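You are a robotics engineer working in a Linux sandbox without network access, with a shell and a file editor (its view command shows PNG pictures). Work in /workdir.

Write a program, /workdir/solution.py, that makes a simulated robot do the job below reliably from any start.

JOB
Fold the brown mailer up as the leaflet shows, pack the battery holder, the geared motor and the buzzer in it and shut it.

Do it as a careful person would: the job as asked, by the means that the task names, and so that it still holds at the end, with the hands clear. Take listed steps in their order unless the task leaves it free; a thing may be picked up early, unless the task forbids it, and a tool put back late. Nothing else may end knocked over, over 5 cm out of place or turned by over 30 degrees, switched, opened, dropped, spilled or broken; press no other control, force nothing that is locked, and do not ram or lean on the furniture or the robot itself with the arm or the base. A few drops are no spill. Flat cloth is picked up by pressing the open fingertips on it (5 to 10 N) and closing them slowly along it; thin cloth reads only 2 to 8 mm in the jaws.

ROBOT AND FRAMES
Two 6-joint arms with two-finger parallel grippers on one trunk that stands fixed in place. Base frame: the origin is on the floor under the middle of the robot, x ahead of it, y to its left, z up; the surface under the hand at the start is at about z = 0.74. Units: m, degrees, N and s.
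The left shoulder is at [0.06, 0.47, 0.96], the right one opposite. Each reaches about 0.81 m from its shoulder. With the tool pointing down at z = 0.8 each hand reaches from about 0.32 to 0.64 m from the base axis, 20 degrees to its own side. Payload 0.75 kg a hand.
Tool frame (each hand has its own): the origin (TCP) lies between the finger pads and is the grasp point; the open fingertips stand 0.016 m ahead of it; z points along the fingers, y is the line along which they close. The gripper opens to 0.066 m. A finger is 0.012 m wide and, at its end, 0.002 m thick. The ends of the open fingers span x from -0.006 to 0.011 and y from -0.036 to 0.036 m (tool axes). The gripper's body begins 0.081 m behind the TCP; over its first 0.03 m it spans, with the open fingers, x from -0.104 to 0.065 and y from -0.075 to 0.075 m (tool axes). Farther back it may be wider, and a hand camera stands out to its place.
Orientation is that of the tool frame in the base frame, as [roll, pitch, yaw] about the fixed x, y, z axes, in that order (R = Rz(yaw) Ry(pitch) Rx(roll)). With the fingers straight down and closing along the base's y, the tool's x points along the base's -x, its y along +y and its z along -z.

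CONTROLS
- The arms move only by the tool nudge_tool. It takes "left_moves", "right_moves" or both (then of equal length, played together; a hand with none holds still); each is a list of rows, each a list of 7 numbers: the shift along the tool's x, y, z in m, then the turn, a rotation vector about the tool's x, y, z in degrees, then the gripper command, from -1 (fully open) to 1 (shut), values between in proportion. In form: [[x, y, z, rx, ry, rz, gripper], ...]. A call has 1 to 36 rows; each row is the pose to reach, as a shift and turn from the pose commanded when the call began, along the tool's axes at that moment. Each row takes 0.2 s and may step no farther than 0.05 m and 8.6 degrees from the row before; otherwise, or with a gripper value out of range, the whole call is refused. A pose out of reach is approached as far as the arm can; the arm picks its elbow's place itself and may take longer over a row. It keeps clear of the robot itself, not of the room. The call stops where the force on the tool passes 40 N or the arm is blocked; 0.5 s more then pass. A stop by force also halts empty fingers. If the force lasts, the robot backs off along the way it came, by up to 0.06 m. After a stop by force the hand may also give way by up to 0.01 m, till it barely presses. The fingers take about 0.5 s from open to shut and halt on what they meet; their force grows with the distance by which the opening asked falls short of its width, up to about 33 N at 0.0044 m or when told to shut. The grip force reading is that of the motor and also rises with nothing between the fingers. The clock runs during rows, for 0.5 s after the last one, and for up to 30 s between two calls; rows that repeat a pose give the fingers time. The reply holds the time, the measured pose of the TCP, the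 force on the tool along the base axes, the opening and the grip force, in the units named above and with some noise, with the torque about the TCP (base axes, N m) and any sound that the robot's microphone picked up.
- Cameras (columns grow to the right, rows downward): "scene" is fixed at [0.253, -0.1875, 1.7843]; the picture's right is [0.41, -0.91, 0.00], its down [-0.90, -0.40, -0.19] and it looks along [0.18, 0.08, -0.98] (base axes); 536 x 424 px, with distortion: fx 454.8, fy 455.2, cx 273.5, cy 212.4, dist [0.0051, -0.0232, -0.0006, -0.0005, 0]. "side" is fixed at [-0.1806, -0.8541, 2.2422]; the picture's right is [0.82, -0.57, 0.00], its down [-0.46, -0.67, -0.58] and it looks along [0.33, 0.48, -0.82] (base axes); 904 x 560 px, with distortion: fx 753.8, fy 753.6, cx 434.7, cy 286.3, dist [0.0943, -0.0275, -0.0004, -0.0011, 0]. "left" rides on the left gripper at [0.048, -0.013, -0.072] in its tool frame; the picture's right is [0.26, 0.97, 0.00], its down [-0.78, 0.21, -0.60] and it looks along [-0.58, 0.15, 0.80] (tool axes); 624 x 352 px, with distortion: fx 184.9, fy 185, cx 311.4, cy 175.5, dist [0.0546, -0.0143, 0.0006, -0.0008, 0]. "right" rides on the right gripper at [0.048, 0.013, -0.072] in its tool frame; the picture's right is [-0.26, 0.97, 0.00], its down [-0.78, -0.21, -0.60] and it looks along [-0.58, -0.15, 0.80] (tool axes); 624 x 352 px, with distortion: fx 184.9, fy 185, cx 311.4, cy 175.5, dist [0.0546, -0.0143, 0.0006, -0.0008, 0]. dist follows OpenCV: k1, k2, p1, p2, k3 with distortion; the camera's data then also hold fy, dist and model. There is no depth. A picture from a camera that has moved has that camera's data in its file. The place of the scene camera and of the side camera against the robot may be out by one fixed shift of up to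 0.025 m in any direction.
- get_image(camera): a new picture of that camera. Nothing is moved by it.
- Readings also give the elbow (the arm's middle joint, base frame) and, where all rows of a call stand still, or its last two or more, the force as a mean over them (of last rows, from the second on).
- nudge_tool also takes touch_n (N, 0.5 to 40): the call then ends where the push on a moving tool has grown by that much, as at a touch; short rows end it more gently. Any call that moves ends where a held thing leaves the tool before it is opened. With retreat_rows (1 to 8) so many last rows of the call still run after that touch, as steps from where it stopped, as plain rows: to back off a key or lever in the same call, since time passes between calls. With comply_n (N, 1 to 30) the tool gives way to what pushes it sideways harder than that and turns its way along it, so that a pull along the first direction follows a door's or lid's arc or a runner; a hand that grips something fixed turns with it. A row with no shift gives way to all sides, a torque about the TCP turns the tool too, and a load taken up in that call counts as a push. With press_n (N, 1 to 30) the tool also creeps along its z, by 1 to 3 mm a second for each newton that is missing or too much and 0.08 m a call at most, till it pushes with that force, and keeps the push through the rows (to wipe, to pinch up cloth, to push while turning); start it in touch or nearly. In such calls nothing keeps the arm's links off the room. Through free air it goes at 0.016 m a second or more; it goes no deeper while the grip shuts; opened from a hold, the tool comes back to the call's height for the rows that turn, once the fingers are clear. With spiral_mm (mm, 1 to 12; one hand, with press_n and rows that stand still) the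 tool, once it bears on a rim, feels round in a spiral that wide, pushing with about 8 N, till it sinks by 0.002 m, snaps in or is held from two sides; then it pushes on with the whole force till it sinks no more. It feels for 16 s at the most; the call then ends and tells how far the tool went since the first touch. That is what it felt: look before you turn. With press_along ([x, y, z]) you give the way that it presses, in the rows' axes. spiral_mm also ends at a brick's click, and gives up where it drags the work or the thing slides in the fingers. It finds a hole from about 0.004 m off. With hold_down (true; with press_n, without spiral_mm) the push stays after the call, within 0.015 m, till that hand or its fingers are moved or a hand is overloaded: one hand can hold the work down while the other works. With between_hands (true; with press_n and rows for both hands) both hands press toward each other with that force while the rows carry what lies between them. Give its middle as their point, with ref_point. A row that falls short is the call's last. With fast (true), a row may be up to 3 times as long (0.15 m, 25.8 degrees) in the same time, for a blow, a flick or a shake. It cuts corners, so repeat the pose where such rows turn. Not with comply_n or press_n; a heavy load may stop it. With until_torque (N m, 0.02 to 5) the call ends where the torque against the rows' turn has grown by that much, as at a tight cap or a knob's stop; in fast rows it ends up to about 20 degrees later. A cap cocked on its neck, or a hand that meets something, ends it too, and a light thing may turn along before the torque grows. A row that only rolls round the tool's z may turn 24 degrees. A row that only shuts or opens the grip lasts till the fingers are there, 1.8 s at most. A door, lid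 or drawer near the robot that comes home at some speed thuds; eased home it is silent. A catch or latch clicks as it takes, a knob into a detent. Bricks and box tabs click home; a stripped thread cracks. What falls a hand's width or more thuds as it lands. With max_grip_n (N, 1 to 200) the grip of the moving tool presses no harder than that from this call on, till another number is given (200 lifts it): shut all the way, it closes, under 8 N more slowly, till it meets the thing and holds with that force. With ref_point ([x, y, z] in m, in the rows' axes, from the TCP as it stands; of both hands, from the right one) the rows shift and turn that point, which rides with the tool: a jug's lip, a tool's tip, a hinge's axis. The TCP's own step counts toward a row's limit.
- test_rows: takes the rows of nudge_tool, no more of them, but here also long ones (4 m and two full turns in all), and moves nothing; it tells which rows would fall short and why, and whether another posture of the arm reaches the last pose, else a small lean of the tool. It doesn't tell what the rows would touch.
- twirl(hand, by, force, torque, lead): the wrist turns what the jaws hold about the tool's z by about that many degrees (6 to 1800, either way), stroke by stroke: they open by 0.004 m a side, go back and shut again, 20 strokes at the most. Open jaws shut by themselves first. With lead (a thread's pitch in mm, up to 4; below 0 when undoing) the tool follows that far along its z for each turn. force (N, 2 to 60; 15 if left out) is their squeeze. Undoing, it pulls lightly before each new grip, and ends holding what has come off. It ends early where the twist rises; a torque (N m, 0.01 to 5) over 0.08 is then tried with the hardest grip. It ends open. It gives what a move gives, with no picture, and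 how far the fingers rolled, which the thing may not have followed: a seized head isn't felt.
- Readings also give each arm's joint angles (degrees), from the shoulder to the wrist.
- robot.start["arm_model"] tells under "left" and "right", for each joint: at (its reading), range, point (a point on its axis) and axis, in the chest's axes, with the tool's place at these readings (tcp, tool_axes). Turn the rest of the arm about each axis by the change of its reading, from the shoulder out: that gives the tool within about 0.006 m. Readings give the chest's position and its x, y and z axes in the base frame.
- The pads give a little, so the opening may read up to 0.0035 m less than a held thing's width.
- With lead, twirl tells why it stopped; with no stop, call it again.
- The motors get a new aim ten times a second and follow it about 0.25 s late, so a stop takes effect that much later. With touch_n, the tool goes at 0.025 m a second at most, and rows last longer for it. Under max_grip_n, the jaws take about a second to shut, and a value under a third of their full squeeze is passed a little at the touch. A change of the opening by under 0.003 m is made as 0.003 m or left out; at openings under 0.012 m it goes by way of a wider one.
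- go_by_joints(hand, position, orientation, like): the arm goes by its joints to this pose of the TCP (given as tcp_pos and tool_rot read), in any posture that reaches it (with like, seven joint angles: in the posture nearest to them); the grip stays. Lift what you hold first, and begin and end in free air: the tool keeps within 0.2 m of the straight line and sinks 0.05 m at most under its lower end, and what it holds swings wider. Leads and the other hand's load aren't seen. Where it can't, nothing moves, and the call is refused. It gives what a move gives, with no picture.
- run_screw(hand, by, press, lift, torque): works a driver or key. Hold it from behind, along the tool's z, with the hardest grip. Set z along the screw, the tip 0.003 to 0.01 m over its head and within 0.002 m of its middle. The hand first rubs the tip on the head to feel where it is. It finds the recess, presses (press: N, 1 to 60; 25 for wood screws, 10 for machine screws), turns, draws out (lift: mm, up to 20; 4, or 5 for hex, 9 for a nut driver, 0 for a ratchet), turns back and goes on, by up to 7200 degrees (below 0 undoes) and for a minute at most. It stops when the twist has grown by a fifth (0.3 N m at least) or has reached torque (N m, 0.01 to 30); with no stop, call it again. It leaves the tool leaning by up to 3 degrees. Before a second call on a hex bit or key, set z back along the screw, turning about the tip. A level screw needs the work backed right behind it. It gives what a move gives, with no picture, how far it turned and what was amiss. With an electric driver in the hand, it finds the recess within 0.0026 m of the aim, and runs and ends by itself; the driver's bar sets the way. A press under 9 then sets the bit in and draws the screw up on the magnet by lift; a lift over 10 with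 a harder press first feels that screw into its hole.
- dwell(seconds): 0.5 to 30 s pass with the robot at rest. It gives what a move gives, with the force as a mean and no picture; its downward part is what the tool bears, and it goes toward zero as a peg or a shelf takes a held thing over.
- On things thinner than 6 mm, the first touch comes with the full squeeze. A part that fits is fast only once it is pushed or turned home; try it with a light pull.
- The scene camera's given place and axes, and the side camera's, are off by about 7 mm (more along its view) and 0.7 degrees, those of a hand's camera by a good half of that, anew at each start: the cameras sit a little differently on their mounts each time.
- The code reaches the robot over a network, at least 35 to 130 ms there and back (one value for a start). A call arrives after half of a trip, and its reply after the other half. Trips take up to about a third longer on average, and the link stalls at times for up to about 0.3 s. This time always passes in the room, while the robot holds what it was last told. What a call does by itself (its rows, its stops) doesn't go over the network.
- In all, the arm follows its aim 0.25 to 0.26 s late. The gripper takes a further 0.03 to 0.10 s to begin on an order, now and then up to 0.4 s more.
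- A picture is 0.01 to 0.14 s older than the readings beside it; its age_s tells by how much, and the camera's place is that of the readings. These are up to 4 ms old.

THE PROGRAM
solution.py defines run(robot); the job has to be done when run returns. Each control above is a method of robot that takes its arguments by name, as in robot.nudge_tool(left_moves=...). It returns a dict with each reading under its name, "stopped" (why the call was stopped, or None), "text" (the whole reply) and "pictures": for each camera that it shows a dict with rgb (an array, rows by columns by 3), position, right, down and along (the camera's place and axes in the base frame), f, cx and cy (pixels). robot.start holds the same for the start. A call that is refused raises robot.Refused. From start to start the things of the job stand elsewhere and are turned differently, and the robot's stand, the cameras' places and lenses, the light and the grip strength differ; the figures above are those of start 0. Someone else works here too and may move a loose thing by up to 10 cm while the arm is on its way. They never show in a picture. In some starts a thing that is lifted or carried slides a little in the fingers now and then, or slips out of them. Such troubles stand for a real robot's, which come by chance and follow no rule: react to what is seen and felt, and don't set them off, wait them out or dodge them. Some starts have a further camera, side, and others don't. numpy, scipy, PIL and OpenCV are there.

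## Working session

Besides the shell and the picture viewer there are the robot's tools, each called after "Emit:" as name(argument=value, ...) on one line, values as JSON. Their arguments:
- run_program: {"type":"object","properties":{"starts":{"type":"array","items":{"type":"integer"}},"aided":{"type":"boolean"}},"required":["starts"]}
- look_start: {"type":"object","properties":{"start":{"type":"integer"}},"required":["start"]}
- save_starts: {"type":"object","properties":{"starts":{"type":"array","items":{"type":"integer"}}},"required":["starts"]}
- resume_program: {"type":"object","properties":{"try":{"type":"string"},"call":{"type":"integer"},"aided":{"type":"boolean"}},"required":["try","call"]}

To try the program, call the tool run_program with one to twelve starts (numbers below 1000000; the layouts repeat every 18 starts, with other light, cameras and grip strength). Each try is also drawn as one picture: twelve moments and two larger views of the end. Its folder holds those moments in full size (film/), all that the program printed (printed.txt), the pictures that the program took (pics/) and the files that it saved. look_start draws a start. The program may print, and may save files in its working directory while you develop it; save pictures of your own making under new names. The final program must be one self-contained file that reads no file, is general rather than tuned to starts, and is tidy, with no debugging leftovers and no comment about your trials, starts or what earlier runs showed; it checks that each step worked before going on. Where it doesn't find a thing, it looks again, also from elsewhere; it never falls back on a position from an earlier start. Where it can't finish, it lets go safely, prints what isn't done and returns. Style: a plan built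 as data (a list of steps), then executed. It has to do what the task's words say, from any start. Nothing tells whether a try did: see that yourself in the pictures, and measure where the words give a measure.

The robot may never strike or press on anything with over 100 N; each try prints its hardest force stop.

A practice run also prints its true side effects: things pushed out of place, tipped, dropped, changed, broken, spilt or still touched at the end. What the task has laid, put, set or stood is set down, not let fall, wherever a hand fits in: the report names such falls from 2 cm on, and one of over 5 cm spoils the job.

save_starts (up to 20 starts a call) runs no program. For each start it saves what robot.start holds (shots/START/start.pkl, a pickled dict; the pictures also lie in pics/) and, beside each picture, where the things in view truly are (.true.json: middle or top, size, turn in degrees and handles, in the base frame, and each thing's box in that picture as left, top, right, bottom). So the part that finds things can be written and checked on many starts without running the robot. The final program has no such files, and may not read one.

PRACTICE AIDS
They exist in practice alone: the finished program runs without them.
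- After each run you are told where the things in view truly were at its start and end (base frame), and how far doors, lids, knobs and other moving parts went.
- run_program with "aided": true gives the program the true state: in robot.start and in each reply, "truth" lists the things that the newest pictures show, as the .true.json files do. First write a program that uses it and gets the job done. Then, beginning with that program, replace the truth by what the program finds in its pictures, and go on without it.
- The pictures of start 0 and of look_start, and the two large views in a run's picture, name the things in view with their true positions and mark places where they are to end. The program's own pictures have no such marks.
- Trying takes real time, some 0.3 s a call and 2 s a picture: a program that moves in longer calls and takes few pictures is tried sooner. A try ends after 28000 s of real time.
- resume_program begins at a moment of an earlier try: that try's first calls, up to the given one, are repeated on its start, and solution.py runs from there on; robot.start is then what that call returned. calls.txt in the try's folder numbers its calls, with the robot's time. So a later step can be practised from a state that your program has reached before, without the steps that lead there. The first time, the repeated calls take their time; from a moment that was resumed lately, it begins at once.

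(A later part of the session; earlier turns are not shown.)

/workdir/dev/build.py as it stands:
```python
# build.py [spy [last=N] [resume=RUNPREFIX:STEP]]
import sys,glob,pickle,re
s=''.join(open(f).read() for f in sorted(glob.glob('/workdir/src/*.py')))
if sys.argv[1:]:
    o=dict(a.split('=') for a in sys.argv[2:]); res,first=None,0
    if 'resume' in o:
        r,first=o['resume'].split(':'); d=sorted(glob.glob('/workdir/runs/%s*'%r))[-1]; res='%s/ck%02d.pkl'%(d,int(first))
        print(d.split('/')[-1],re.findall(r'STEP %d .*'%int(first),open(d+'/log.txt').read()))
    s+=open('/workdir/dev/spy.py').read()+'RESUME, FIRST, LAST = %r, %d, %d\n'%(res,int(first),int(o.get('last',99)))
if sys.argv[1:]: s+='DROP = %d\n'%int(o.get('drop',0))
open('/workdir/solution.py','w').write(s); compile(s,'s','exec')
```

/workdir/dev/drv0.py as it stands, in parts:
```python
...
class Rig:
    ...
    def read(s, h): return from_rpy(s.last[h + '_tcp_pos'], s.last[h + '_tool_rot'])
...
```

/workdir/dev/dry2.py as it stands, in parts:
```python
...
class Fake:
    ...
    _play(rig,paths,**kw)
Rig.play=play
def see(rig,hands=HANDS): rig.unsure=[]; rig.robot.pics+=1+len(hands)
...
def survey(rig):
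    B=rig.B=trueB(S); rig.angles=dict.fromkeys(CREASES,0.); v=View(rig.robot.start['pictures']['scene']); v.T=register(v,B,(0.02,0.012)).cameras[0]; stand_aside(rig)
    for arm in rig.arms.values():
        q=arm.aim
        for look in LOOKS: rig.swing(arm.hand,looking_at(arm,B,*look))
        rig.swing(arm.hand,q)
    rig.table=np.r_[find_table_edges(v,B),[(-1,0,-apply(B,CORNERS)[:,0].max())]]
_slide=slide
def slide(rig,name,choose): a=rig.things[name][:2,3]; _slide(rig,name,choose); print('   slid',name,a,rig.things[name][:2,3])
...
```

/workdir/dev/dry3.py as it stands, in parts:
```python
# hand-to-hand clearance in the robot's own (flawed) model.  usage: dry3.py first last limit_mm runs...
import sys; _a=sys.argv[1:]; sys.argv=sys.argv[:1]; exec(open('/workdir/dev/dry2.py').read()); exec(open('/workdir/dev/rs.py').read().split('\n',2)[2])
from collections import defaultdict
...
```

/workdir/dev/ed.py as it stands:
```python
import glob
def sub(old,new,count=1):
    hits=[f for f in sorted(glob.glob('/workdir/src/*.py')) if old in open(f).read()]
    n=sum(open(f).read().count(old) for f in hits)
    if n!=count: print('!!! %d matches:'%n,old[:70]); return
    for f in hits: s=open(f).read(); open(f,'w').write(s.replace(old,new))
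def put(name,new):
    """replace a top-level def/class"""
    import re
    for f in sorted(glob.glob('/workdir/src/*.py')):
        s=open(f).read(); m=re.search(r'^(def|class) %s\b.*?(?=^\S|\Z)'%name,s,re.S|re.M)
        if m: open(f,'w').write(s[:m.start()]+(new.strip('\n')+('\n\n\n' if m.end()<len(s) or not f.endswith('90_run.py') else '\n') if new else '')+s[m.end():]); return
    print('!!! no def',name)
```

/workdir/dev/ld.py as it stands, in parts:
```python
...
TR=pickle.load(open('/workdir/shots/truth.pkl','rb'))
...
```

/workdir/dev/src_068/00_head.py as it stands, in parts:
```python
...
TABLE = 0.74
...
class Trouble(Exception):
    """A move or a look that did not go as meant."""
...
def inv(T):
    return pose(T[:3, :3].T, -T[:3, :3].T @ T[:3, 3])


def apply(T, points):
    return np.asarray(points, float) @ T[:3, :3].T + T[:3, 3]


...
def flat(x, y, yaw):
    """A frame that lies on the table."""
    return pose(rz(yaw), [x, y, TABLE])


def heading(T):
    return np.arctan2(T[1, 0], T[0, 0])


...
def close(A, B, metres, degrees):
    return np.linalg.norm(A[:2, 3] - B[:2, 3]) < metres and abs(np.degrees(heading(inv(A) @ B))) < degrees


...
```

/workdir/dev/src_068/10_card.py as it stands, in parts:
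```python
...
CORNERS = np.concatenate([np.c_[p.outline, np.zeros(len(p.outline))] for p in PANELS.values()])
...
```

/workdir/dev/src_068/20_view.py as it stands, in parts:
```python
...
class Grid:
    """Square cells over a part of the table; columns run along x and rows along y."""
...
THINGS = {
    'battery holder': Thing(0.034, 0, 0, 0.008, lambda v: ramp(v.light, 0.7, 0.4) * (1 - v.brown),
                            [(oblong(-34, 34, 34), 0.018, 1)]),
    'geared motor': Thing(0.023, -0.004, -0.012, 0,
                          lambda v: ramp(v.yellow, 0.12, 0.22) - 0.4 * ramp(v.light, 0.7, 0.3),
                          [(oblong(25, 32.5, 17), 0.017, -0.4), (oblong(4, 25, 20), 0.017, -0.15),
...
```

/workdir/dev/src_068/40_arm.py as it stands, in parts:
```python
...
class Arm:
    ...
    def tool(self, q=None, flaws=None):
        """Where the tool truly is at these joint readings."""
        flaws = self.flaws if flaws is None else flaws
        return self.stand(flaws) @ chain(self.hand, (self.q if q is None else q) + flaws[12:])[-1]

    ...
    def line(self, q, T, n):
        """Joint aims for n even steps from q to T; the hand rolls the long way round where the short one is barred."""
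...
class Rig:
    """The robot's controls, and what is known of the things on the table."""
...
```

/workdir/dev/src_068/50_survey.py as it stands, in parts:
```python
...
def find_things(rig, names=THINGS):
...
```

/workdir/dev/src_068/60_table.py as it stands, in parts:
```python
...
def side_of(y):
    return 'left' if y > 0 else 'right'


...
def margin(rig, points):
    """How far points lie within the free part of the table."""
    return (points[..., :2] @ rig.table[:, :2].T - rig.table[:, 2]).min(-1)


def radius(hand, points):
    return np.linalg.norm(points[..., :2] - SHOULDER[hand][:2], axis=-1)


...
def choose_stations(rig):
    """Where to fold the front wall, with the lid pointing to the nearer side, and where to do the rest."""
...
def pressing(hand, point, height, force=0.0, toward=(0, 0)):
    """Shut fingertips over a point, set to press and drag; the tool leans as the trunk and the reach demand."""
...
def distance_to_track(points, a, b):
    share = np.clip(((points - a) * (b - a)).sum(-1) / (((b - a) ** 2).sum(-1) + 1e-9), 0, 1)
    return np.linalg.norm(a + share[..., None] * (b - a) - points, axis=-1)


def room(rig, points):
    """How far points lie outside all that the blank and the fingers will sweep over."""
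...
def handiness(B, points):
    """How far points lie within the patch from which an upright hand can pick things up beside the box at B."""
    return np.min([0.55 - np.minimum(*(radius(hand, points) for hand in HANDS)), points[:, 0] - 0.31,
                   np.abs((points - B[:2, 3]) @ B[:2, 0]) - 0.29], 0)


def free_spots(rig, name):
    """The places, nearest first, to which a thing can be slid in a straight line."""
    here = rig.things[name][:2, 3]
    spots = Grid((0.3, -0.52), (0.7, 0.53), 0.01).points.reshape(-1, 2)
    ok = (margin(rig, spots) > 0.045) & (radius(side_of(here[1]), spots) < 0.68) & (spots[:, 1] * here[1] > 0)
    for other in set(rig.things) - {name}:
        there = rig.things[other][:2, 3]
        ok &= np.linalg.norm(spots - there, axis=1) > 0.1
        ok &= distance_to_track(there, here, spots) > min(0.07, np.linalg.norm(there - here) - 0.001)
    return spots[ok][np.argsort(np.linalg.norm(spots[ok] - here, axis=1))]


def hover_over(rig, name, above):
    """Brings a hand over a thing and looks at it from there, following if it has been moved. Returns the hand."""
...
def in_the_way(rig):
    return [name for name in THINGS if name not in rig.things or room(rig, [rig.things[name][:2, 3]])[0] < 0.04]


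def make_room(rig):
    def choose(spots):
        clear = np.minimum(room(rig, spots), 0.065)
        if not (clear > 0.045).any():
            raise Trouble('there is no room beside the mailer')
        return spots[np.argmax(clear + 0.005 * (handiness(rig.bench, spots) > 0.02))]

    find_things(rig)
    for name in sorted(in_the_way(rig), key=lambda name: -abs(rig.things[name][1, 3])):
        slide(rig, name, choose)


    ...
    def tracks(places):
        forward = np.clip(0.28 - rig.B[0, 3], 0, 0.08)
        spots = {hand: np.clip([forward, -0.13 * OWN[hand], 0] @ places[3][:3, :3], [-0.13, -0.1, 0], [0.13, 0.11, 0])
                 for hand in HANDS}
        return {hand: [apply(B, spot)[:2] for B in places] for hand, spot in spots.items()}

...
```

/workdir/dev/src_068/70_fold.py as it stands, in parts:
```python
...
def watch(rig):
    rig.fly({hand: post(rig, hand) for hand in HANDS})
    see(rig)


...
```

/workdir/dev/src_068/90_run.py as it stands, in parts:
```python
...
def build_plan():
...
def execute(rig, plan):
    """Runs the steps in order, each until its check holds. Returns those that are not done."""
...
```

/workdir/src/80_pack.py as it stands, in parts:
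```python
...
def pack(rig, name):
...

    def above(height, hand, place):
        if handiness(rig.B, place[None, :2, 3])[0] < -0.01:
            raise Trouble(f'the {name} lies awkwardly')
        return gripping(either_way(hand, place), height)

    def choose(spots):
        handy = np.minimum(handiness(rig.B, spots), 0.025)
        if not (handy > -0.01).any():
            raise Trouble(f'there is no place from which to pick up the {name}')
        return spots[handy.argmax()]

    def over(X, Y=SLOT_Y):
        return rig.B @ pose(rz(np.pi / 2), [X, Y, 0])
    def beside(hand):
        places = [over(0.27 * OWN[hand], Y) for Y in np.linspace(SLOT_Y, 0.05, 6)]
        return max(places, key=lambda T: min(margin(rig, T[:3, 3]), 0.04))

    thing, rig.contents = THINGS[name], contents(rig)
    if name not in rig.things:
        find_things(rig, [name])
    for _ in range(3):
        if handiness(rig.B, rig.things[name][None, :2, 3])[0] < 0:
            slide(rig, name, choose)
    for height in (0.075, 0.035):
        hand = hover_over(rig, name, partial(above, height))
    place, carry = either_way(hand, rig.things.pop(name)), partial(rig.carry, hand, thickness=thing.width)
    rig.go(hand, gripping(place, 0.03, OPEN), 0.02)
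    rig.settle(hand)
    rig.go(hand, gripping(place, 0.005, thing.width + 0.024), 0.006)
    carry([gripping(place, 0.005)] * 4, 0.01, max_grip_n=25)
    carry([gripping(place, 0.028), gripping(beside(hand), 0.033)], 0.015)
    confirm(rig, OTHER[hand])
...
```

View /tmp/a.png

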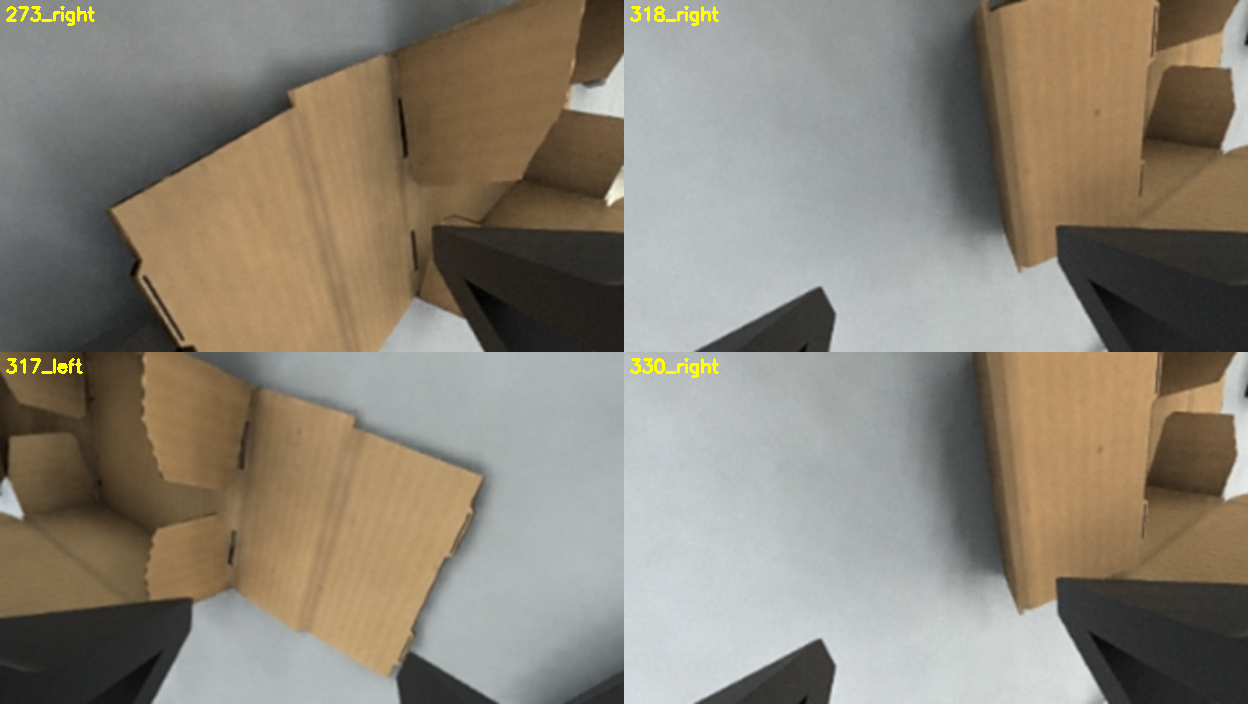

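```bash
cd /workdir && python3 - <<'E'
exec(open('/workdir/dev/ed.py').read())
put('slide','''def slide(rig, name, merit):
    """Slides a thing over the table to the free spot of the highest merit, which has to be above zero."""
    def above(hand, place):
        return pressing(hand, place[:2, 3], 0.08)

    hand = hover_over(rig, name, above)
    place, spots = rig.things[name], free_spots(rig, name)
    if not (merit(spots) > 0).any():
        raise Trouble(f'there is no room for the {name}')
    top = apply(place, [THINGS[name].top, 0, 0])[:2]
    drag(rig, {hand: np.linspace(top, spots[merit(spots).argmax()], 9)}, 0.018, 12)
    rig.things[name] = flat(*rig.arms[hand].tool()[:2, 3], heading(place))
    hover_over(rig, name, above)


def rearrange(rig, name, merit):
    """Slides a thing to a better spot; a neighbour that hems it in is slid away first."""
    here = rig.things[name][:2, 3]
    for other in sorted(neighbours(rig, name), key=lambda other: np.linalg.norm(rig.things[other][:2, 3] - here)):
        if not (merit(free_spots(rig, name)) > 0.01).any():
            slide(rig, other, lambda spots: np.minimum(merit(spots), np.linalg.norm(spots - here, axis=1) - 0.2))
    slide(rig, name, merit)
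''')
put('free_spots','''def neighbours(rig, name):
    """Where the other things lie that are near this one."""
    return {other: place[:2, 3] for other, place in rig.things.items()
            if other != name and close(place, rig.things[name], 0.35, 360)}


def free_spots(rig, name):
    """The places, nearest first, to which a thing can be slid in a straight line."""
    here = rig.things[name][:2, 3]
    spots = Grid((0.3, -0.52), (0.7, 0.53), 0.01).points.reshape(-1, 2)
    ok = (margin(rig, spots) > 0.045) & (radius(side_of(here[1]), spots) < 0.68) & (spots[:, 1] * here[1] > 0)
    for there in neighbours(rig, name).values():
        ok &= np.linalg.norm(spots - there, axis=1) > 0.1
        ok &= distance_to_track(there, here, spots) > min(0.07, np.linalg.norm(there - here) - 0.001)
    return spots[ok][np.argsort(np.linalg.norm(spots[ok] - here, axis=1))]
''')
put('make_room','''def make_room(rig):
    def merit(spots):
        return np.minimum(room(rig, spots) - 0.05, 0.015) + 0.005 * (handiness(rig.bench, spots) > 0.02)

    find_things(rig)
    for name in sorted(THINGS, key=lambda name: -abs(rig.things[name][1, 3])):
        if name in in_the_way(rig):
            rearrange(rig, name, merit)
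''')
sub('''        if handiness(rig.B, place[None, :2, 3])[0] < -0.01:
''','''        if ease(place[None, :2, 3])[0] < -0.01:
''')
sub('''    def choose(spots):
        handy = np.minimum(handiness(rig.B, spots), 0.025)
        if not (handy > -0.01).any():
            raise Trouble(f'there is no place from which to pick up the {name}')
        return spots[handy.argmax()]

''','')
sub('''    def above(height, hand, place):
''','''    def ease(points):
        gaps = [np.linalg.norm(points - there, axis=1) - 0.08 for there in neighbours(rig, name).values()]
        return np.min([handiness(rig.B, points), *gaps], 0)

    def above(height, hand, place):
''')
sub('''        if handiness(rig.B, rig.things[name][None, :2, 3])[0] < 0:
            slide(rig, name, choose)
''','''        if ease(rig.things[name][None, :2, 3])[0] < 0:
            rearrange(rig, name, lambda spots: np.minimum(ease(spots) + 0.01, 0.035))
''')
E
cat dev/ld.py; cat > dev/mc.py <<'E'
# Monte Carlo of the mover on the table logic (no physics). usage: mc.py n starts...
import sys,copy,io,contextlib; N=int(sys.argv[1]); STARTS=list(map(int,sys.argv[2:]))
src=open('/workdir/dev/dry2.py').read(); exec(src[:src.index('_slide=slide')].replace('Rig.play=play',''))
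where=lambda:'pack'
def find_thing(view,name,window=None):
    global MOVE
    if window and MOVE and MOVE[0]==name:
        p=POS[name][:2,3]+MOVE[1]; MOVE=None
        ok=all(np.linalg.norm(p-T[:2,3])>0.055 for o,T in POS.items() if o!=name) and (p@RIG.table[:-1,:2].T-RIG.table[:-1,2]).min()>0.02
        Q=apply(inv(RIG.B),[*p,TABLE]); ok&=(cv2.pointPolygonTest(cv2.convexHull(CORNERS[:,:2].astype(np.float32)),tuple(map(float,Q[:2])),True)<-0.01) if not RIG.locked else abs(Q[0])>0.15
        if ok: POS[name]=flat(*p,heading(POS[name])); print('moved',name,p.round(3))
    return POS[name],1
_drag=drag
def drag(rig,tracks,h,f):
    _drag(rig,tracks,h,f)
    for t in tracks.values():
        n=min(POS,key=lambda n:np.linalg.norm(POS[n][:2,3]-t[0])); POS[n]=flat(*(POS[n][:2,3]+t[-1]-t[0]),heading(POS[n])); print('slid',n,t[-1].round(2))
import collections
for S in STARTS:
    R0=RIG=Rig(Fake(S)); survey(RIG); choose_stations(RIG); r=np.random.default_rng(S); bad=0; slides=[]
    for k in range(N):
        rob=R0.robot; R0.robot=None; RIG=copy.deepcopy(R0); RIG.robot=R0.robot=rob
        POS={n:flat(*TR[S][n][:2],np.radians(TR[S][n][2])) for n in THINGS}; a=r.uniform(0,7)
        MOVE=k and (list(THINGS)[k%3],r.uniform(0.04,0.1)*np.array([np.cos(a),np.sin(a)])); P=build_plan(); o=io.StringIO()
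        with contextlib.redirect_stdout(o):
            u=execute(RIG,P[2:3])
            if not u: RIG.B=RIG.bench; RIG.locked={1}; watch(RIG); u=execute(RIG,P[13:16])
        slides.append(o.getvalue().count('slid'))
        if u: bad+=1; print('  FAIL',S,list(dict.fromkeys(o.getvalue().split('\n')))[:7])
    print(S,'bad',bad,'of',N,'slides',slides[0],max(slides),flush=True)
E
nproc; time (for s in "0 1 2 3 4" "5 6 7 8" "9 10 11 12" "13 14 15 16 17"; do OMP_NUM_THREADS=1 python3 dev/mc.py 31 $s > /tmp/mc_${s%% *}.txt 2>&1 & done; wait); cat /tmp/mc_*.txt | cut -c1-330
```

```text
import glob,pickle,json,sys,os,time
for _f in sorted(glob.glob('/workdir/src/*.py')): exec(compile(open(_f).read(),_f,'exec'))
np.set_printoptions(precision=2,suppress=True,linewidth=200)
TR=pickle.load(open('/workdir/shots/truth.pkl','rb'))
for _s in range(18): TR[_s]=TR[_s+18]={**TR[_s],**TR[_s+18]}
def start(s): return pickle.load(open('/workdir/shots/%d/start.pkl'%s,'rb'))
def trueB(s): x,y,a=TR[s%18]['brown mailer']; return flat(x,y,np.radians(a))
sys.path.insert(0,'/workdir/dev'); from mont import mont
if os.path.exists('/tmp/a.png'): os.remove('/tmp/a.png')
2
0 bad 0 of 31 slides 2 2
1 bad 0 of 31 slides 2 2
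2 bad 0 of 31 slides 2 2
3 bad 0 of 31 slides 1 2
4 bad 0 of 31 slides 3 3
13 bad 0 of 31 slides 1 1
14 bad 0 of 31 slides 1 1
15 bad 0 of 31 slides 3 3
16 bad 0 of 31 slides 2 3
17 bad 0 of 31 slides 1 3
5 bad 0 of 31 slides 3 3
6 bad 0 of 31 slides 1 2
7 bad 0 of 31 slides 2 2
8 bad 0 of 31 slides 2 2
9 bad 0 of 31 slides 2 2
10 bad 0 of 31 slides 2 2
11 bad 0 of 31 slides 2 2
12 bad 0 of 31 slides 3 4
real	2m58.121s
user	5m44.894s
sys	0m0.722s
```

```bash
cd /workdir && sed -e "s/MOVE=k and (list.*; P=/MOVE=('geared motor',np.array([0.008,-0.084])+k*r.normal(0,0.01,2)\/5); P=/" -e "s/if u: bad+=1;/if 1: bad+=bool(u);/" dev/mc.py > /tmp/mc2.py && python3 /tmp/mc2.py 4 15 | cut -c1-400; python3 dev/build.py spy last=12
```

```text
  FAIL 15 ['moved geared motor [ 0.61 -0.13]', 'make room for folding: there is no room for the geared motor', 'slid buzzer [ 0.54 -0.34]', '']
  FAIL 15 ['moved geared motor [ 0.61 -0.13]', 'make room for folding: there is no room for the geared motor', 'slid buzzer [ 0.56 -0.35]', 'slid geared motor [ 0.46 -0.31]', 'slid battery holder [0.34 0.41]', '']
  FAIL 15 ['moved geared motor [ 0.61 -0.14]', 'make room for folding: there is no room for the geared motor', 'slid buzzer [ 0.55 -0.35]', 'slid geared motor [ 0.56 -0.25]', 'slid battery holder [0.34 0.41]', 'slid geared motor [ 0.46 -0.3 ]', '']
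  FAIL 15 ['moved geared motor [ 0.61 -0.12]', 'make room for folding: there is no room for the geared motor', 'slid buzzer [ 0.54 -0.33]', '']
15 bad 2 of 4 slides 5 5
```

Emit:
run_program(starts=[107,108,105], aided=true)

```text
start 107: the program ran to its end; ended at 820 s after 322 calls; force stops 0; side effects: none; picture: runs/070_start107/film.png
truly, at the start (base frame, m): brown mailer middle [0.341, -0.014, 0.741], turned -65.0 degrees; battery holder middle [0.377, 0.341, 0.749], turned -18.0 degrees; brown mailer inside top [0.344, -0.013, 0.743], turned -65.0 degrees; geared motor middle [0.48, -0.381, 0.749], turned 14.0 degrees; buzzer middle [0.583, -0.15, 0.748], turned -78.0 degrees; brown mailer left outer wall middle [0.285, 0.106, 0.741], turned to -0.0 degrees (shut 90.0, open 0.0); brown mailer left back ear middle [0.373, 0.134, 0.741], turned to 0.0 degrees (shut 90.0, open 0.0); brown mailer left wall top middle [0.27, 0.14, 0.741], turned to 0.0 degrees (shut 90.0, open 0.0); brown mailer back wall middle [0.425, 0.025, 0.741], turned to -0.0 degrees (shut 90.0, open 0.0); brown mailer left inner wall middle [0.254, 0.174, 0.741], turned to 0.0 degrees (shut 90.0, open 0.0); brown mailer left front ear middle [0.207, 0.058, 0.741], turned to -0.0 degrees (shut 90.0, open 0.0); brown mailer left lid wing middle [0.462, 0.165, 0.741], turned to 0.0 degrees (shut 90.0, open 0.0); brown mailer front wall middle [0.256, -0.053, 0.741], turned to 0.0 degrees (shut 90.0, open 0.0); brown mailer lid middle [0.508, 0.063, 0.741], turned to -0.0 degrees (shut 90.0, open 0.0); brown mailer right inner wall middle [0.427, -0.202, 0.741], turned to 0.0 degrees (shut 90.0, open 0.0); brown mailer right wall top middle [0.411, -0.169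, 0.741], turned to 0.0 degrees (shut 90.0, open 0.0)
truly, at the end (base frame, m): brown mailer middle [0.369, 0.006, 0.741], turned -90.0 degrees; battery holder middle [0.377, 0.341, 0.749], turned -18.0 degrees; brown mailer inside top [0.373, 0.006, 0.743], turned -90.0 degrees; geared motor middle [0.48, -0.381, 0.749], turned 14.0 degrees; buzzer middle [0.576, -0.423, 0.748], turned -80.0 degrees; brown mailer left lid wing middle [0.43, 0.118, 0.867], turned to 0.1 degrees (shut 90.0, open 0.0); brown mailer right lid wing middle [0.428, -0.107, 0.867], turned to 1.0 degrees (shut 90.0, open 0.0); brown mailer left wall top middle [0.37, 0.101, 0.81], turned to 89.1 degrees (shut 90.0, open 0.0); brown mailer right wall top middle [0.368, -0.09, 0.81], turned to 80.3 degrees (shut 90.0, open 0.0); brown mailer left outer wall middle [0.37, 0.104, 0.776], turned to 89.6 degrees (shut 90.0, open 0.0); brown mailer right outer wall middle [0.368, -0.093, 0.776], turned to 89.7 degrees (shut 90.0, open 0.0); brown mailer left inner wall middle [0.37, 0.097, 0.776], turned to 90.3 degrees (shut 90.0, open 0.0); brown mailer left front ear middle [0.337, 0.101, 0.774], turned to 89.5 degrees (shut 90.0, open 0.0); brown mailer left back ear middle [0.403, 0.101, 0.774], turned to 89.5 degrees (shut 90.0, open 0.0); brown mailer right back ear middle [0.401, -0.09, 0.774], turned to 89.5 degrees (shut 90.0, open 0.0); brown mailer right inner wall middle [0.368, -0.086, 0.777], turned to 99.0 degrees (shut 90.0, open 0.0)
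truly, parts that move: brown mailer left outer wall turns from 90 (shut) to 0 (open) degrees: -0 at the start, -0.1 to 90.4 on the way, 89.6 at the end; brown mailer left back ear turns from 90 (shut) to 0 (open) degrees: 0 at the start, -8.9 to 151.4 on the way, 89.5 at the end; brown mailer left wall top turns from 90 (shut) to 0 (open) degrees: 0 at the start, 0 to 98.2 on the way, 89.1 at the end; brown mailer back wall turns from 90 (shut) to 0 (open) degrees: -0 at the start, -0 to 101.1 on the way, 88 at the end; brown mailer left inner wall turns from 90 (shut) to 0 (open) degrees: 0 at the start, 0 to 107.2 on the way, 90.3 at the end; brown mailer left front ear turns from 90 (shut) to 0 (open) degrees: -0 at the start, -27.2 to 161.6 on the way, 89.5 at the end; brown mailer left lid wing turns from 90 (shut) to 0 (open) degrees: 0 at the start, 0 to 0.1 on the way, 0.1 at the end; brown mailer front wall turns from 90 (shut) to 0 (open) degrees: 0 at the start, 0 to 146.2 on the way, 90.1 at the end

start 108: the program ran to its end; ended at 814 s after 305 calls; force stops 0; side effects: none; picture: runs/070_start108/film.png
truly, at the start (base frame, m): brown mailer middle [0.363, -0.165, 0.741], turned -105.0 degrees; battery holder middle [0.364, 0.275, 0.749], turned 40.0 degrees; brown mailer inside top [0.367, -0.166, 0.743], turned -105.0 degrees; geared motor middle [0.429, -0.391, 0.749], turned -167.0 degrees; buzzer middle [0.492, -0.462, 0.748], turned -21.0 degrees; brown mailer right back ear middle [0.421, -0.305, 0.741], turned to 0.0 degrees (shut 90.0, open 0.0); brown mailer right lid wing middle [0.513, -0.32, 0.741], turned to 0.0 degrees (shut 90.0, open 0.0); brown mailer right inner wall middle [0.311, -0.365, 0.741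], turned to 0.0 degrees (shut 90.0, open 0.0); brown mailer right wall top middle [0.32, -0.329, 0.741], turned to 0.0 degrees (shut 90.0, open 0.0); brown mailer right outer wall middle [0.329, -0.293, 0.741], turned to -0.0 degrees (shut 90.0, open 0.0); brown mailer left front ear middle [0.305, -0.024, 0.741], turned to -0.0 degrees (shut 90.0, open 0.0); brown mailer back wall middle [0.453, -0.188, 0.741], turned to -0.0 degrees (shut 90.0, open 0.0); brown mailer lid middle [0.541, -0.211, 0.741], turned to -0.0 degrees (shut 90.0, open 0.0); brown mailer right front ear middle [0.244, -0.259, 0.741], turned to -0.0 degrees (shut 90.0, open 0.0); brown mailer left outer wall middle [0.396, -0.036, 0.741], turned to -0.0 degrees (shut 90.0, open 0.0); brown mailer left wall top middle [0.406, 0.0, 0.741], turned to 0.0 degrees (shut 90.0, open 0.0)
truly, at the end (base frame, m): brown mailer middle [0.363, 0.003, 0.741], turned -90.0 degrees; battery holder middle [0.456, 0.324, 0.749], turned 39.0 degrees; brown mailer inside top [0.367, 0.003, 0.743], turned -90.0 degrees; geared motor middle [0.375, -0.476, 0.749], turned -167.0 degrees; buzzer middle [0.492, -0.462, 0.748], turned -21.0 degrees; brown mailer left lid wing middle [0.423, 0.115, 0.867], turned to 0.1 degrees (shut 90.0, open 0.0); brown mailer right lid wing middle [0.422, -0.11, 0.867], turned to 0.7 degrees (shut 90.0, open 0.0); brown mailer left wall top middle [0.363, 0.098, 0.81], turned to 90.3 degrees (shut 90.0, open 0.0); brown mailer right wall top middle [0.363, -0.092, 0.81], turned to 86.3 degrees (shut 90.0, open 0.0); brown mailer left outer wall middle [0.363, 0.102, 0.776], turned to 89.6 degrees (shut 90.0, open 0.0); brown mailer right outer wall middle [0.363, -0.096, 0.776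], turned to 89.6 degrees (shut 90.0, open 0.0); brown mailer left inner wall middle [0.363, 0.094, 0.776], turned to 89.1 degrees (shut 90.0, open 0.0); brown mailer left back ear middle [0.396, 0.098, 0.774], turned to 89.5 degrees (shut 90.0, open 0.0); brown mailer left front ear middle [0.331, 0.098, 0.774], turned to 89.5 degrees (shut 90.0, open 0.0); brown mailer right back ear middle [0.396, -0.092, 0.774], turned to 89.5 degrees (shut 90.0, open 0.0); brown mailer right inner wall middle [0.363, -0.088, 0.776], turned to 93.0 degrees (shut 90.0, open 0.0)
truly, parts that move: brown mailer right back ear turns from 90 (shut) to 0 (open) degrees: 0 at the start, -10.6 to 151.5 on the way, 89.5 at the end; brown mailer right lid wing turns from 90 (shut) to 0 (open) degrees: 0 at the start, 0 to 1.5 on the way, 0.7 at the end; brown mailer right inner wall turns from 90 (shut) to 0 (open) degrees: 0 at the start, 0 to 111.4 on the way, 93 at the end; brown mailer right wall top turns from 90 (shut) to 0 (open) degrees: 0 at the start, 0 to 88.2 on the way, 86.3 at the end; brown mailer right outer wall turns from 90 (shut) to 0 (open) degrees: -0 at the start, -0.1 to 90.4 on the way, 89.6 at the end; brown mailer left front ear turns from 90 (shut) to 0 (open) degrees: -0 at the start, -25.7 to 160.6 on the way, 89.5 at the end; brown mailer back wall turns from 90 (shut) to 0 (open) degrees: -0 at the start, -0 to 101 on the way, 88 at the end; brown mailer lid turns from 90 (shut) to 0 (open) degrees: -0 at the start, -0.2 to 10 on the way, 0.8 at the end

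start 105: the program ran to its end; ended at 918 s after 327 calls; force stops 0; side effects: none; picture: runs/070_start105/film.png
truly, at the start (base frame, m): brown mailer middle [0.344, 0.047, 0.741], turned -45.0 degrees; battery holder middle [0.252, 0.407, 0.749], turned -169.0 degrees; brown mailer inside top [0.347, 0.05, 0.743], turned -45.0 degrees; geared motor middle [0.602, -0.047, 0.749], turned -83.0 degrees; buzzer middle [0.614, -0.195, 0.748], turned -165.0 degrees; brown mailer right front ear middle [0.366, -0.104, 0.741], turned to -0.0 degrees (shut 90.0, open 0.0); brown mailer front wall middle [0.279, -0.019, 0.741], turned to 0.0 degrees (shut 90.0, open 0.0); brown mailer right outer wall middle [0.438, -0.046, 0.741], turned to -0.0 degrees (shut 90.0, open 0.0); brown mailer right wall top middle [0.465, -0.072, 0.741], turned to 0.0 degrees (shut 90.0, open 0.0); brown mailer left back ear middle [0.322, 0.197, 0.741], turned to 0.0 degrees (shut 90.0, open 0.0); brown mailer left lid wing middle [0.393, 0.257, 0.741], turned to 0.0 degrees (shut 90.0, open 0.0); brown mailer right inner wall middle [0.491, -0.098, 0.741], turned to 0.0 degrees (shut 90.0, open 0.0); brown mailer back wall middle [0.409, 0.113, 0.741], turned to -0.0 degrees (shut 90.0, open 0.0); brown mailer lid middle [0.473, 0.178, 0.741], turned to -0.0 degrees (shut 90.0, open 0.0); brown mailer left outer wall middle [0.249, 0.14, 0.741], turned to -0.0 degrees (shut 90.0, open 0.0); brown mailer left wall top middle [0.223, 0.166, 0.741], turned to 0.0 degrees (shut 90.0, open 0.0)
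truly, at the end (base frame, m): brown mailer middle [0.374, -0.008, 0.741], turned -92.0 degrees; battery holder middle [0.252, 0.407, 0.749], turned -169.0 degrees; brown mailer inside top [0.378, -0.008, 0.743], turned -92.0 degrees; geared motor middle [0.486, -0.346, 0.749], turned -72.0 degrees; buzzer middle [0.614, -0.195, 0.748], turned -165.0 degrees; brown mailer right lid wing middle [0.43, -0.122, 0.867], turned to 1.4 degrees (shut 90.0, open 0.0); brown mailer left lid wing middle [0.437, 0.103, 0.867], turned to 0.1 degrees (shut 90.0, open 0.0); brown mailer right wall top middle [0.371, -0.103, 0.81], turned to 80.7 degrees (shut 90.0, open 0.0); brown mailer left wall top middle [0.376, 0.087, 0.809], turned to 92.6 degrees (shut 90.0, open 0.0); brown mailer right outer wall middle [0.371, -0.106, 0.776], turned to 89.7 degrees (shut 90.0, open 0.0); brown mailer left outer wall middle [0.376, 0.09, 0.776], turned to 89.6 degrees (shut 90.0, open 0.0); brown mailer right back ear middle [0.404, -0.104, 0.774], turned to 89.5 degrees (shut 90.0, open 0.0); brown mailer right inner wall middle [0.371, -0.099, 0.777], turned to 98.6 degrees (shut 90.0, open 0.0); brown mailer right front ear middle [0.338, -0.102, 0.774], turned to 89.5 degrees (shut 90.0, open 0.0); brown mailer left inner wall middle [0.376, 0.083, 0.776], turned to 86.8 degrees (shut 90.0, open 0.0); brown mailer left back ear middle [0.409, 0.086, 0.774], turned to 89.5 degrees (shut 90.0, open 0.0)
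truly, parts that move: brown mailer right front ear turns from 90 (shut) to 0 (open) degrees: -0 at the start, -26.4 to 158 on the way, 89.5 at the end; brown mailer front wall turns from 90 (shut) to 0 (open) degrees: 0 at the start, 0 to 145.9 on the way, 90 at the end; brown mailer right outer wall turns from 90 (shut) to 0 (open) degrees: -0 at the start, -0 to 90.5 on the way, 89.7 at the end; brown mailer right wall top turns from 90 (shut) to 0 (open) degrees: 0 at the start, 0 to 80.9 on the way, 80.7 at the end; brown mailer left back ear turns from 90 (shut) to 0 (open) degrees: 0 at the start, -8.9 to 149.3 on the way, 89.5 at the end; brown mailer left lid wing turns from 90 (shut) to 0 (open) degrees: 0 at the start, 0 to 0.1 on the way, 0.1 at the end; brown mailer right inner wall turns from 90 (shut) to 0 (open) degrees: 0 at the start, 0 to 118.4 on the way, 98.6 at the end; brown mailer back wall turns from 90 (shut) to 0 (open) degrees: -0 at the start, -0 to 100.9 on the way, 88.1 at the end
fold the right side and lock it: the tabs did not click home
```

```bash
cd /workdir && sed -n '/STEP 11/,/STEP 13/p' runs/070_start105/log.txt | cut -c1-220; cat dev/mv.sh; grep -E "roll_side|lock_side|seat_back" runs/070_start105/moves.txt | sed -e 's/<fold_side:[0-9]*//' | cut -c1-170
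```

```text
STEP 11 fold the right side and lock it call 204 t=599
 [207] fold_side:1605 (0.372 0.002 -89.9) err(-1.8 -0.6 -0.6) 369/421 front=83(80) back=72(72) LFE=94(97)
 [217] fold_side:1615 (0.370 0.001 -89.3) err(-0.4 -0.5 -1.0) 322/381 front=91(88) LBE=85(89) RO=8(6) RT=-0(3)
   [228] roll_side:1565<fold_side:1621: stopped in row 20 (right hand): the held thing left the tool; the commanded pose is now the measured one
   TROUBLE [239] the tabs did not click home ['fold_side:1622', 'lock_side:1591']
 [258] watch:1310 (0.374 -0.003 -89.5) err(-0.1 -0.8 -0.2) 176/461,387/558,472/574 front=94(88) back=76(71) RO=52(50) RT=25(42) RI=80(66) RFE=98(90) RBE=90(90)
AGAIN 11 fold the right side and lock it call 260 t=766
 [263] fold_side:1605 (0.373 -0.002 -89.4) err(-1.3 -1.3 -0.1) 298/340 front=94(86) back=76(76)
 [271] fold_side:1615 (0.368 -0.000 -90.2) err(-0.5 -1.5 -0.9) 294/334 front=92(89)
   [285] lock_side:1586<fold_side:1622: heard: click, click
 [290] fold_side:1625 (0.370 -0.001 -89.6) err(0.5 -0.2 -0.3) 330/414 back=89(76) tuck=10(14) LBE=88(89) RO=90(90) RT=81(81) RI=99(99) RFE=90(90)
STEP 12 fold the left side and lock it call 292 t=838
 [295] fold_side:1605 (0.371 -0.002 -89.4) err(1.1 0.3 -0.0) 263/333 back=89(88) LFE=91(97)
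 [305] fold_side:1615 (0.373 0.000 -90.0) err(-0.8 0.7 -0.7) 211/300 front=89(90) LO=8(6) LT=0(3) LI=0(3)
   [317] roll_side:1569<fold_side:1621: heard: click, click
 [325] fold_side:1625 (0.372 0.000 -90.4) err(-1.9 -1.0 -0.1) 195/258 LO=90(90) LT=81(93) LI=99(87)
STEP 13 call 327 (not run)
#!/bin/bash
# mv.sh RUN from to [pattern]
awk -v a=$2 -v b=$3 '{n=substr($1,2)+0} n>=a && n<=b' /workdir/runs/$1/moves.txt | grep -E "${4:-nudge|dwell|go_by}" | sed -E 's/<[a-z_]+:[0-9]+//g; s/ nudge//; s/ [0-9]+s / /; s/\[ +/[/g; s/ +/ /g'
[223] 644s nudge seat_back:1544 | r [125.1 116.  125.6] off[ 0.1 -1.   0.6] F[ 3 -8  2] w0.0
[224] 647s nudge seat_back:1545 | r [129.3  53.3 126.2] off[4.3 6.3 1.2] F[-1 10 -4] w0.0
[225] 651s nudge leave:857<seat_back:1546 | r [229.5  20.2 125.3] off[-0.5  0.2  0.3] F[-2  6 -6] w0.0
[226] 654s nudge roll_side:1562 | r [172.    4.6  63.5] off[ 0.9  0.6 -0.7] F[ 1 -1 -5] w60.0
[227] 658s nudge roll_side:1564 | r [88.2  5.6 71.5] off[ 2.1  1.6 -0.2] F[ 5 -6  3] w60.0
[228] 664s nudge roll_side:1565 | r [88.7 13.4 22.3] off[0.1 2.3 1.1] F[-3  2  0] w22.8
[229] 666s nudge roll_side:1565 | l [-42.1 -58.1  41.9] off[-2.3  0.4 -1.6] F[-4 -1  6] w2.1 | r [89.4 10.3 21.5] off[ 0.8 -0.8  0.2] F[1 0 1] w22.8
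[230] 667s nudge roll_side:1566 | r [92.  14.2 21.6] off[0.8 2.7 2.9] F[ 1 -1  5] w9.0
[231] 668s nudge roll_side:1569 | r [91.5 14.2 21.7] off[-2.4  2.3  6. ] F[-8  6 -4] w8.1
[232] 670s nudge roll_side:1569 | r [90.5 13.9 22.4] off[-3.4  2.   7.7] F[-10   5   0] w10.8
[233] 671s nudge roll_side:1569 | r [92.5 13.1 20.9] off[-1.4  1.2  4.3] F[ 9 -5  1] w8.7
[234] 677s nudge leave:857<roll_side:1575 | r [135.2   5.5  82.8] off[-3.2  1.5  5.3] F[-3  6 -6] w57.9
[235] 678s nudge lock_side:1584 | r [80.6  4.  92.2] off[-3.4  0.   7.2] F[ 4 -4  2] w0.0
[236] 679s go_by jump:797<lock_side:1584 | r [80.8  5.6 88.3] off[-3.2  1.6  3.3] F[ 1 -2  3] w0.0
[237] 682s nudge lock_side:1586 | r [82.1  5.  75.3] off[-1.9  1.   4.3] F[-3  2 20] w0.0
[238] 686s nudge lock_side:1586 | r [83.1  4.8 74.6] off[-0.9  0.8  3.6] F[-2  1 28] w0.0
[239] 690s nudge leave:857<lock_side:1589 | r [159.5   3.8  99. ] off[-0.5 -0.2 -1. ] F[-3  6 -6] w0.0
[273] 791s nudge seat_back:1544 | r [123.8 115.3 125.2] off[-1.2 -1.7  0.2] F[ 3 -7  2] w0.0
[274] 794s nudge seat_back:1545 | r [127.2  51.5 127.1] off[2.2 4.5 2.1] F[-2  9 -3] w0.0
[275] 798s nudge leave:857<seat_back:1546 | r [229.   19.7 124. ] off[-1.  -0.3 -1. ] F[-2  6 -7] w0.0
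[276] 801s nudge roll_side:1562 | r [171.4   3.4  63.5] off[ 0.4 -0.6 -0.7] F[ 2  0 -6] w59.7
[277] 805s nudge roll_side:1564 | r [88.9  6.4 71.8] off[2.8 2.4 0.2] F[ 6 -5  2] w60.0
[278] 810s nudge roll_side:1565 | r [89.1 11.  21.6] off[ 0.5 -0.1  0.4] F[ 1 -1  3] w21.6
[279] 812s nudge roll_side:1566 | r [92.7 14.1 21.4] off[1.5 2.6 2.7] F[-1 -1 10] w9.0
[280] 813s nudge roll_side:1569 | r [92.1 13.9 21.3] off[-1.8  2.   5.6] F[-7  3  1] w8.4
[281] 814s nudge roll_side:1569 | r [91.2 13.9 21.3] off[-2.7  2.1  6.5] F[-11   5   1] w10.8
[282] 816s nudge roll_side:1569 | r [93.3 13.  19.7] off[-0.6  1.1  3. ] F[ 8 -4  5] w8.7
[283] 821s nudge leave:857<roll_side:1575 | r [138.4   4.4  77.1] off[-0.1  0.4 -0.4] F[-3  6 -6] w57.9
[284] 823s nudge lock_side:1584 | r [83.9  2.8 85.7] off[-0.1 -1.2  0.7] F[ 4 -4  3] w0.0
[285] 826s nudge lock_side:1586 | r [84.1  3.9 71.3] off[ 0.1 -0.1  0.3] F[-3  4 17] w0.0
[286] 829s nudge leave:857<lock_side:1589 | r [160.4   4.5  99.2] off[ 0.4  0.5 -0.8] F[-3  6 -5] w0.0
[311] 880s nudge roll_side:1562 | l [-171.3    3.5   63.3] off[-0.3 -0.5 -0.9] F[-2 -1 -6] w60.3
[312] 884s nudge roll_side:1564 | l [-87.5   5.   72.3] off[-1.4  1.   0.7] F[-5 -5  4] w60.3
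[313] 890s nudge roll_side:1565 | l [-85.   13.9  30.5] off[3.7 2.8 9.2] F[-8 -4 16] w24.6
[314] 891s nudge roll_side:1566 | l [-85.1  14.   30.4] off[ 6.1  2.5 11.7] F[-4 -4 18] w23.4
[315] 893s nudge roll_side:1569 | l [-89.3  14.9  31.1] off[ 4.6  3.  15.4] F[-1 -3 12] w13.8
[316] 895s nudge roll_side:1569 | l [-89.7  16.8  31. ] off[ 4.2  5.  16.3] F[ 1 -2 14] w11.4
[317] 896s nudge roll_side:1569 | l [-90.8  16.7  29.1] off[ 3.1  4.8 12.4] F[-12  -8  16] w9.0
[318] 902s nudge leave:857<roll_side:1575 | l [-138.5    4.    76.1] off[-0.1  0.  -1.4] F[ 4  5 -7] w57.0
[319] 903s nudge lock_side:1584 | l [-83.8   2.7  85.6] off[ 0.2 -1.3  0.6] F[-4 -5  3] w0.0
[320] 906s nudge lock_side:1586 | l [-84.    3.3  69.1] off[-0.  -0.7 -1.9] F[ 4  1 15] w0.0
[321] 909s nudge leave:857<lock_side:1589 | l [-159.7    4.9   99. ] off[ 0.3  0.9 -1. ] F[ 4  7 -6] w0.0
```

```bash
cd /workdir && cat src/10_card.py; for r in 107 108; do echo $r; grep -E "click" runs/070_start$r/log.txt | cut -c1-120; grep -E "roll_side|lock_side" runs/070_start$r/moves.txt | sed -e 's/<fold_side:[0-9]*//' | cut -c1-170 | grep "| r"; done
```

```text
# ---------------------------------------------------------------- the mailer's shape

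MID = 0.0015                       # half the card's thickness
WALL_Y, WALL_HEIGHT = 0.059, 0.068  # the creases of the front and back walls, and the walls' height
SIDE_X, INNER_X, SIDE_END = 0.0983, 0.1732, 0.24
TUCK_Y, TUCK_END = 0.241, 0.303

Panel = namedtuple('Panel', 'parent pin axis outline')


def cut_panels():
    """The panels of the flat blank, each with the crease by which it hangs on its parent."""
    def mirrored(half):
        return np.r_[half, (np.array(half) * [-1, 1])[::-1]]

    cuts = {  # millimetres: parent, a point of the crease, the way the panel lies from it, outline
        'base': (None, (0, 0), (0, 0), mirrored([(98.3, -59), (98.3, 59)])),
        'front': ('base', (0, -59), (0, -1), mirrored([(3, -116.5), (9, -121), (11, -127), (95, -127), (95, -59)])),
        'back': ('base', (0, 59), (0, 1), mirrored([(95, 59), (95, 127)])),
        'lid': ('back', (0, 127), (0, 1), mirrored([(87.5, 127), (87.5, 241)])),
        'tuck': ('lid', (0, 241), (0, 1), mirrored([(81.5, 241), (81.5, 288), (77, 298), (66, 303)]))}
    ear = np.array([(95, 62), (145, 62), (148, 65), (148, 111.5), (124, 124), (95, 124.5)])
    right_half = {
        'outer': ('base', 98.3, [(98.3, -60), (166.3, -60), (166.3, 60), (98.3, 60)]),
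        'top': ('outer', 166.3, [(166.3, -57), (173.2, -57), (173.2, 57), (166.3, 57)]),
        'inner': ('top', 173.2, [(173.2, -57), (240, -53), (240, 53), (173.2, 57)]),
        'front ear': ('front', 95, (ear * [1, -1])[::-1]),
        'back ear': ('back', 95, ear),
        'wing': ('lid', 87.5, [(87.5, 130), (100, 132.5), (113, 141), (128, 156), (144, 180), (144.3, 213),
                               (87.5, 236)])}
    for (side, s), (name, (parent, x, outline)) in product(OWN.items(), right_half.items()):
        parent = f'{side} {parent}' if parent in right_half else parent
        cuts[f'{side} {name}'] = (parent, (s * x, 0), (s, 0), (np.array(outline) * [s, 1])[::s])
    return {name: Panel(parent, np.r_[np.array(pin) * 1e-3, MID], np.cross([*lies, 0], EZ), outline * 1e-3)
            for name, (parent, pin, lies, outline) in cuts.items()}


PANELS = cut_panels()
NAMES = list(PANELS)
CREASES = NAMES[1:]
CORNERS = np.concatenate([np.c_[p.outline, np.zeros(len(p.outline))] for p in PANELS.values()])


def lineage(name):
    return [] if name == 'base' else [name] + lineage(PANELS[name].parent)


CARRIES = np.array([[crease in lineage(name) for crease in CREASES] for name in NAMES])


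def frames(angles):
    """Where each panel of the flat blank goes in the box frame at these crease angles."""
    out = {'base': np.eye(4)}
    for name in CREASES:
        parent, pin, axis, _ = PANELS[name]
        R = turn(axis * np.radians(angles.get(name, 0.0)))
        out[name] = out[parent] @ pose(R, pin - R @ pin)
    return out


def outside(name, angles, x, y, gap=0.0):
    """The point that stands gap off a panel's outer face, at (x, y) of the flat blank."""
    return apply(frames(angles)[name], [x, y, -gap])


def draw_blank(B, pixel, shape):
    """A picture of the flat blank at B that holds each panel's number, and -1 beside it."""
    picture = np.full(shape, -1, np.int16)
    for i, panel in enumerate(PANELS.values()):
        outline = pixel(panel.outline @ B[:2, :2].T + B[:2, 3])
        cv2.fillPoly(picture, [np.round(8 * outline).astype(np.int32)], i, shift=3)
    return picture


LABELS = draw_blank(np.eye(4), lambda p: p * 1e3 + 350, (700, 700))


def panel_at(points):
    cell = np.clip(np.round(points * 1e3 + 350), 0, 699).astype(int)
    return LABELS[cell[..., 1], cell[..., 0]]


107
   [280] lock_side:1586<fold_side:1622: heard: click, click
   [312] roll_side:1569<fold_side:1621: heard: click, click
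[271] 705s nudge roll_side:1562 | r [170.6   4.6  63.2] off[-0.4  0.6 -1. ] F[ 0 -1 -5] w59.8
[272] 709s nudge roll_side:1564 | r [87.6  5.7 72.3] off[1.6 1.7 0.7] F[ 4 -4  3] w60.2
[273] 714s nudge roll_side:1565 | r [87.4 13.7 25.1] off[-1.2  2.6  3.9] F[-1  1  5] w23.1
[274] 716s nudge roll_side:1566 | r [92.2 15.6 24. ] off[1.  4.1 5.2] F[ 3 -2 12] w8.8
[275] 717s nudge roll_side:1569 | r [91.8 15.4 23.5] off[-2.2  3.6  7.8] F[-4  2  3] w8.5
[276] 718s nudge roll_side:1569 | r [90.7 15.6 23.2] off[-3.2  3.7  8.5] F[-10   6   3] w11.6
[277] 720s nudge roll_side:1569 | r [92.8 14.4 22. ] off[-1.1  2.5  5.3] F[ 7 -3  6] w8.8
[278] 725s nudge leave:857<roll_side:1575 | r [138.7   3.7  75.9] off[ 0.2 -0.3 -1.6] F[-4  7 -6] w57.5
[279] 727s nudge lock_side:1584 | r [84.   4.8 86.2] off[-0.   0.8  1.2] F[ 3 -5  2] w0.0
[280] 729s nudge lock_side:1586 | r [84.4  4.7 70.2] off[ 0.4  0.7 -0.8] F[-3  1 17] w0.0
[281] 733s nudge leave:857<lock_side:1589 | r [159.5   3.4  99.4] off[-0.5 -0.6 -0.6] F[-3  6 -5] w0.0
108
   [264] lock_side:1586<fold_side:1622: heard: click, click
   [295] roll_side:1569<fold_side:1621: heard: click, click
[255] 698s nudge roll_side:1562 | r [170.6   4.4  63.6] off[-0.4  0.4 -0.6] F[ 0 -1 -6] w59.9
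[256] 702s nudge roll_side:1564 | r [87.3  6.2 70.5] off[ 1.2  2.2 -1.1] F[ 4 -5  2] w60.2
[257] 707s nudge roll_side:1565 | r [87.  15.4 27.9] off[-1.7  4.3  6.6] F[ 3 -1 10] w23.8
[258] 709s nudge roll_side:1566 | r [92.1 18.2 26.9] off[0.9 6.8 8.1] F[ 4 -3 15] w8.7
[259] 710s nudge roll_side:1569 | r [91.9 18.2 26.4] off[-2.   6.4 10.7] F[-6  2  5] w8.4
[260] 711s nudge roll_side:1569 | r [90.7 18.8 26.2] off[-3.2  6.9 11.4] F[-5  3  9] w11.2
[261] 713s nudge roll_side:1569 | r [92.2 18.3 24.8] off[-1.7  6.4  8.2] F[10 -5  9] w8.7
[262] 718s nudge leave:857<roll_side:1575 | r [138.2   4.5  76.6] off[-0.3  0.5 -0.9] F[-4  6 -6] w57.7
[263] 720s nudge lock_side:1584 | r [84.   4.2 85.5] off[-0.   0.2  0.5] F[ 4 -5  3] w0.0
[264] 723s nudge lock_side:1586 | r [83.5  2.3 70. ] off[-0.5 -1.7 -1. ] F[-1  1 17] w0.0
[265] 726s nudge leave:857<lock_side:1589 | r [159.3   4.4  97.8] off[-0.7  0.4 -2.2] F[-4  6 -6] w0.0
```

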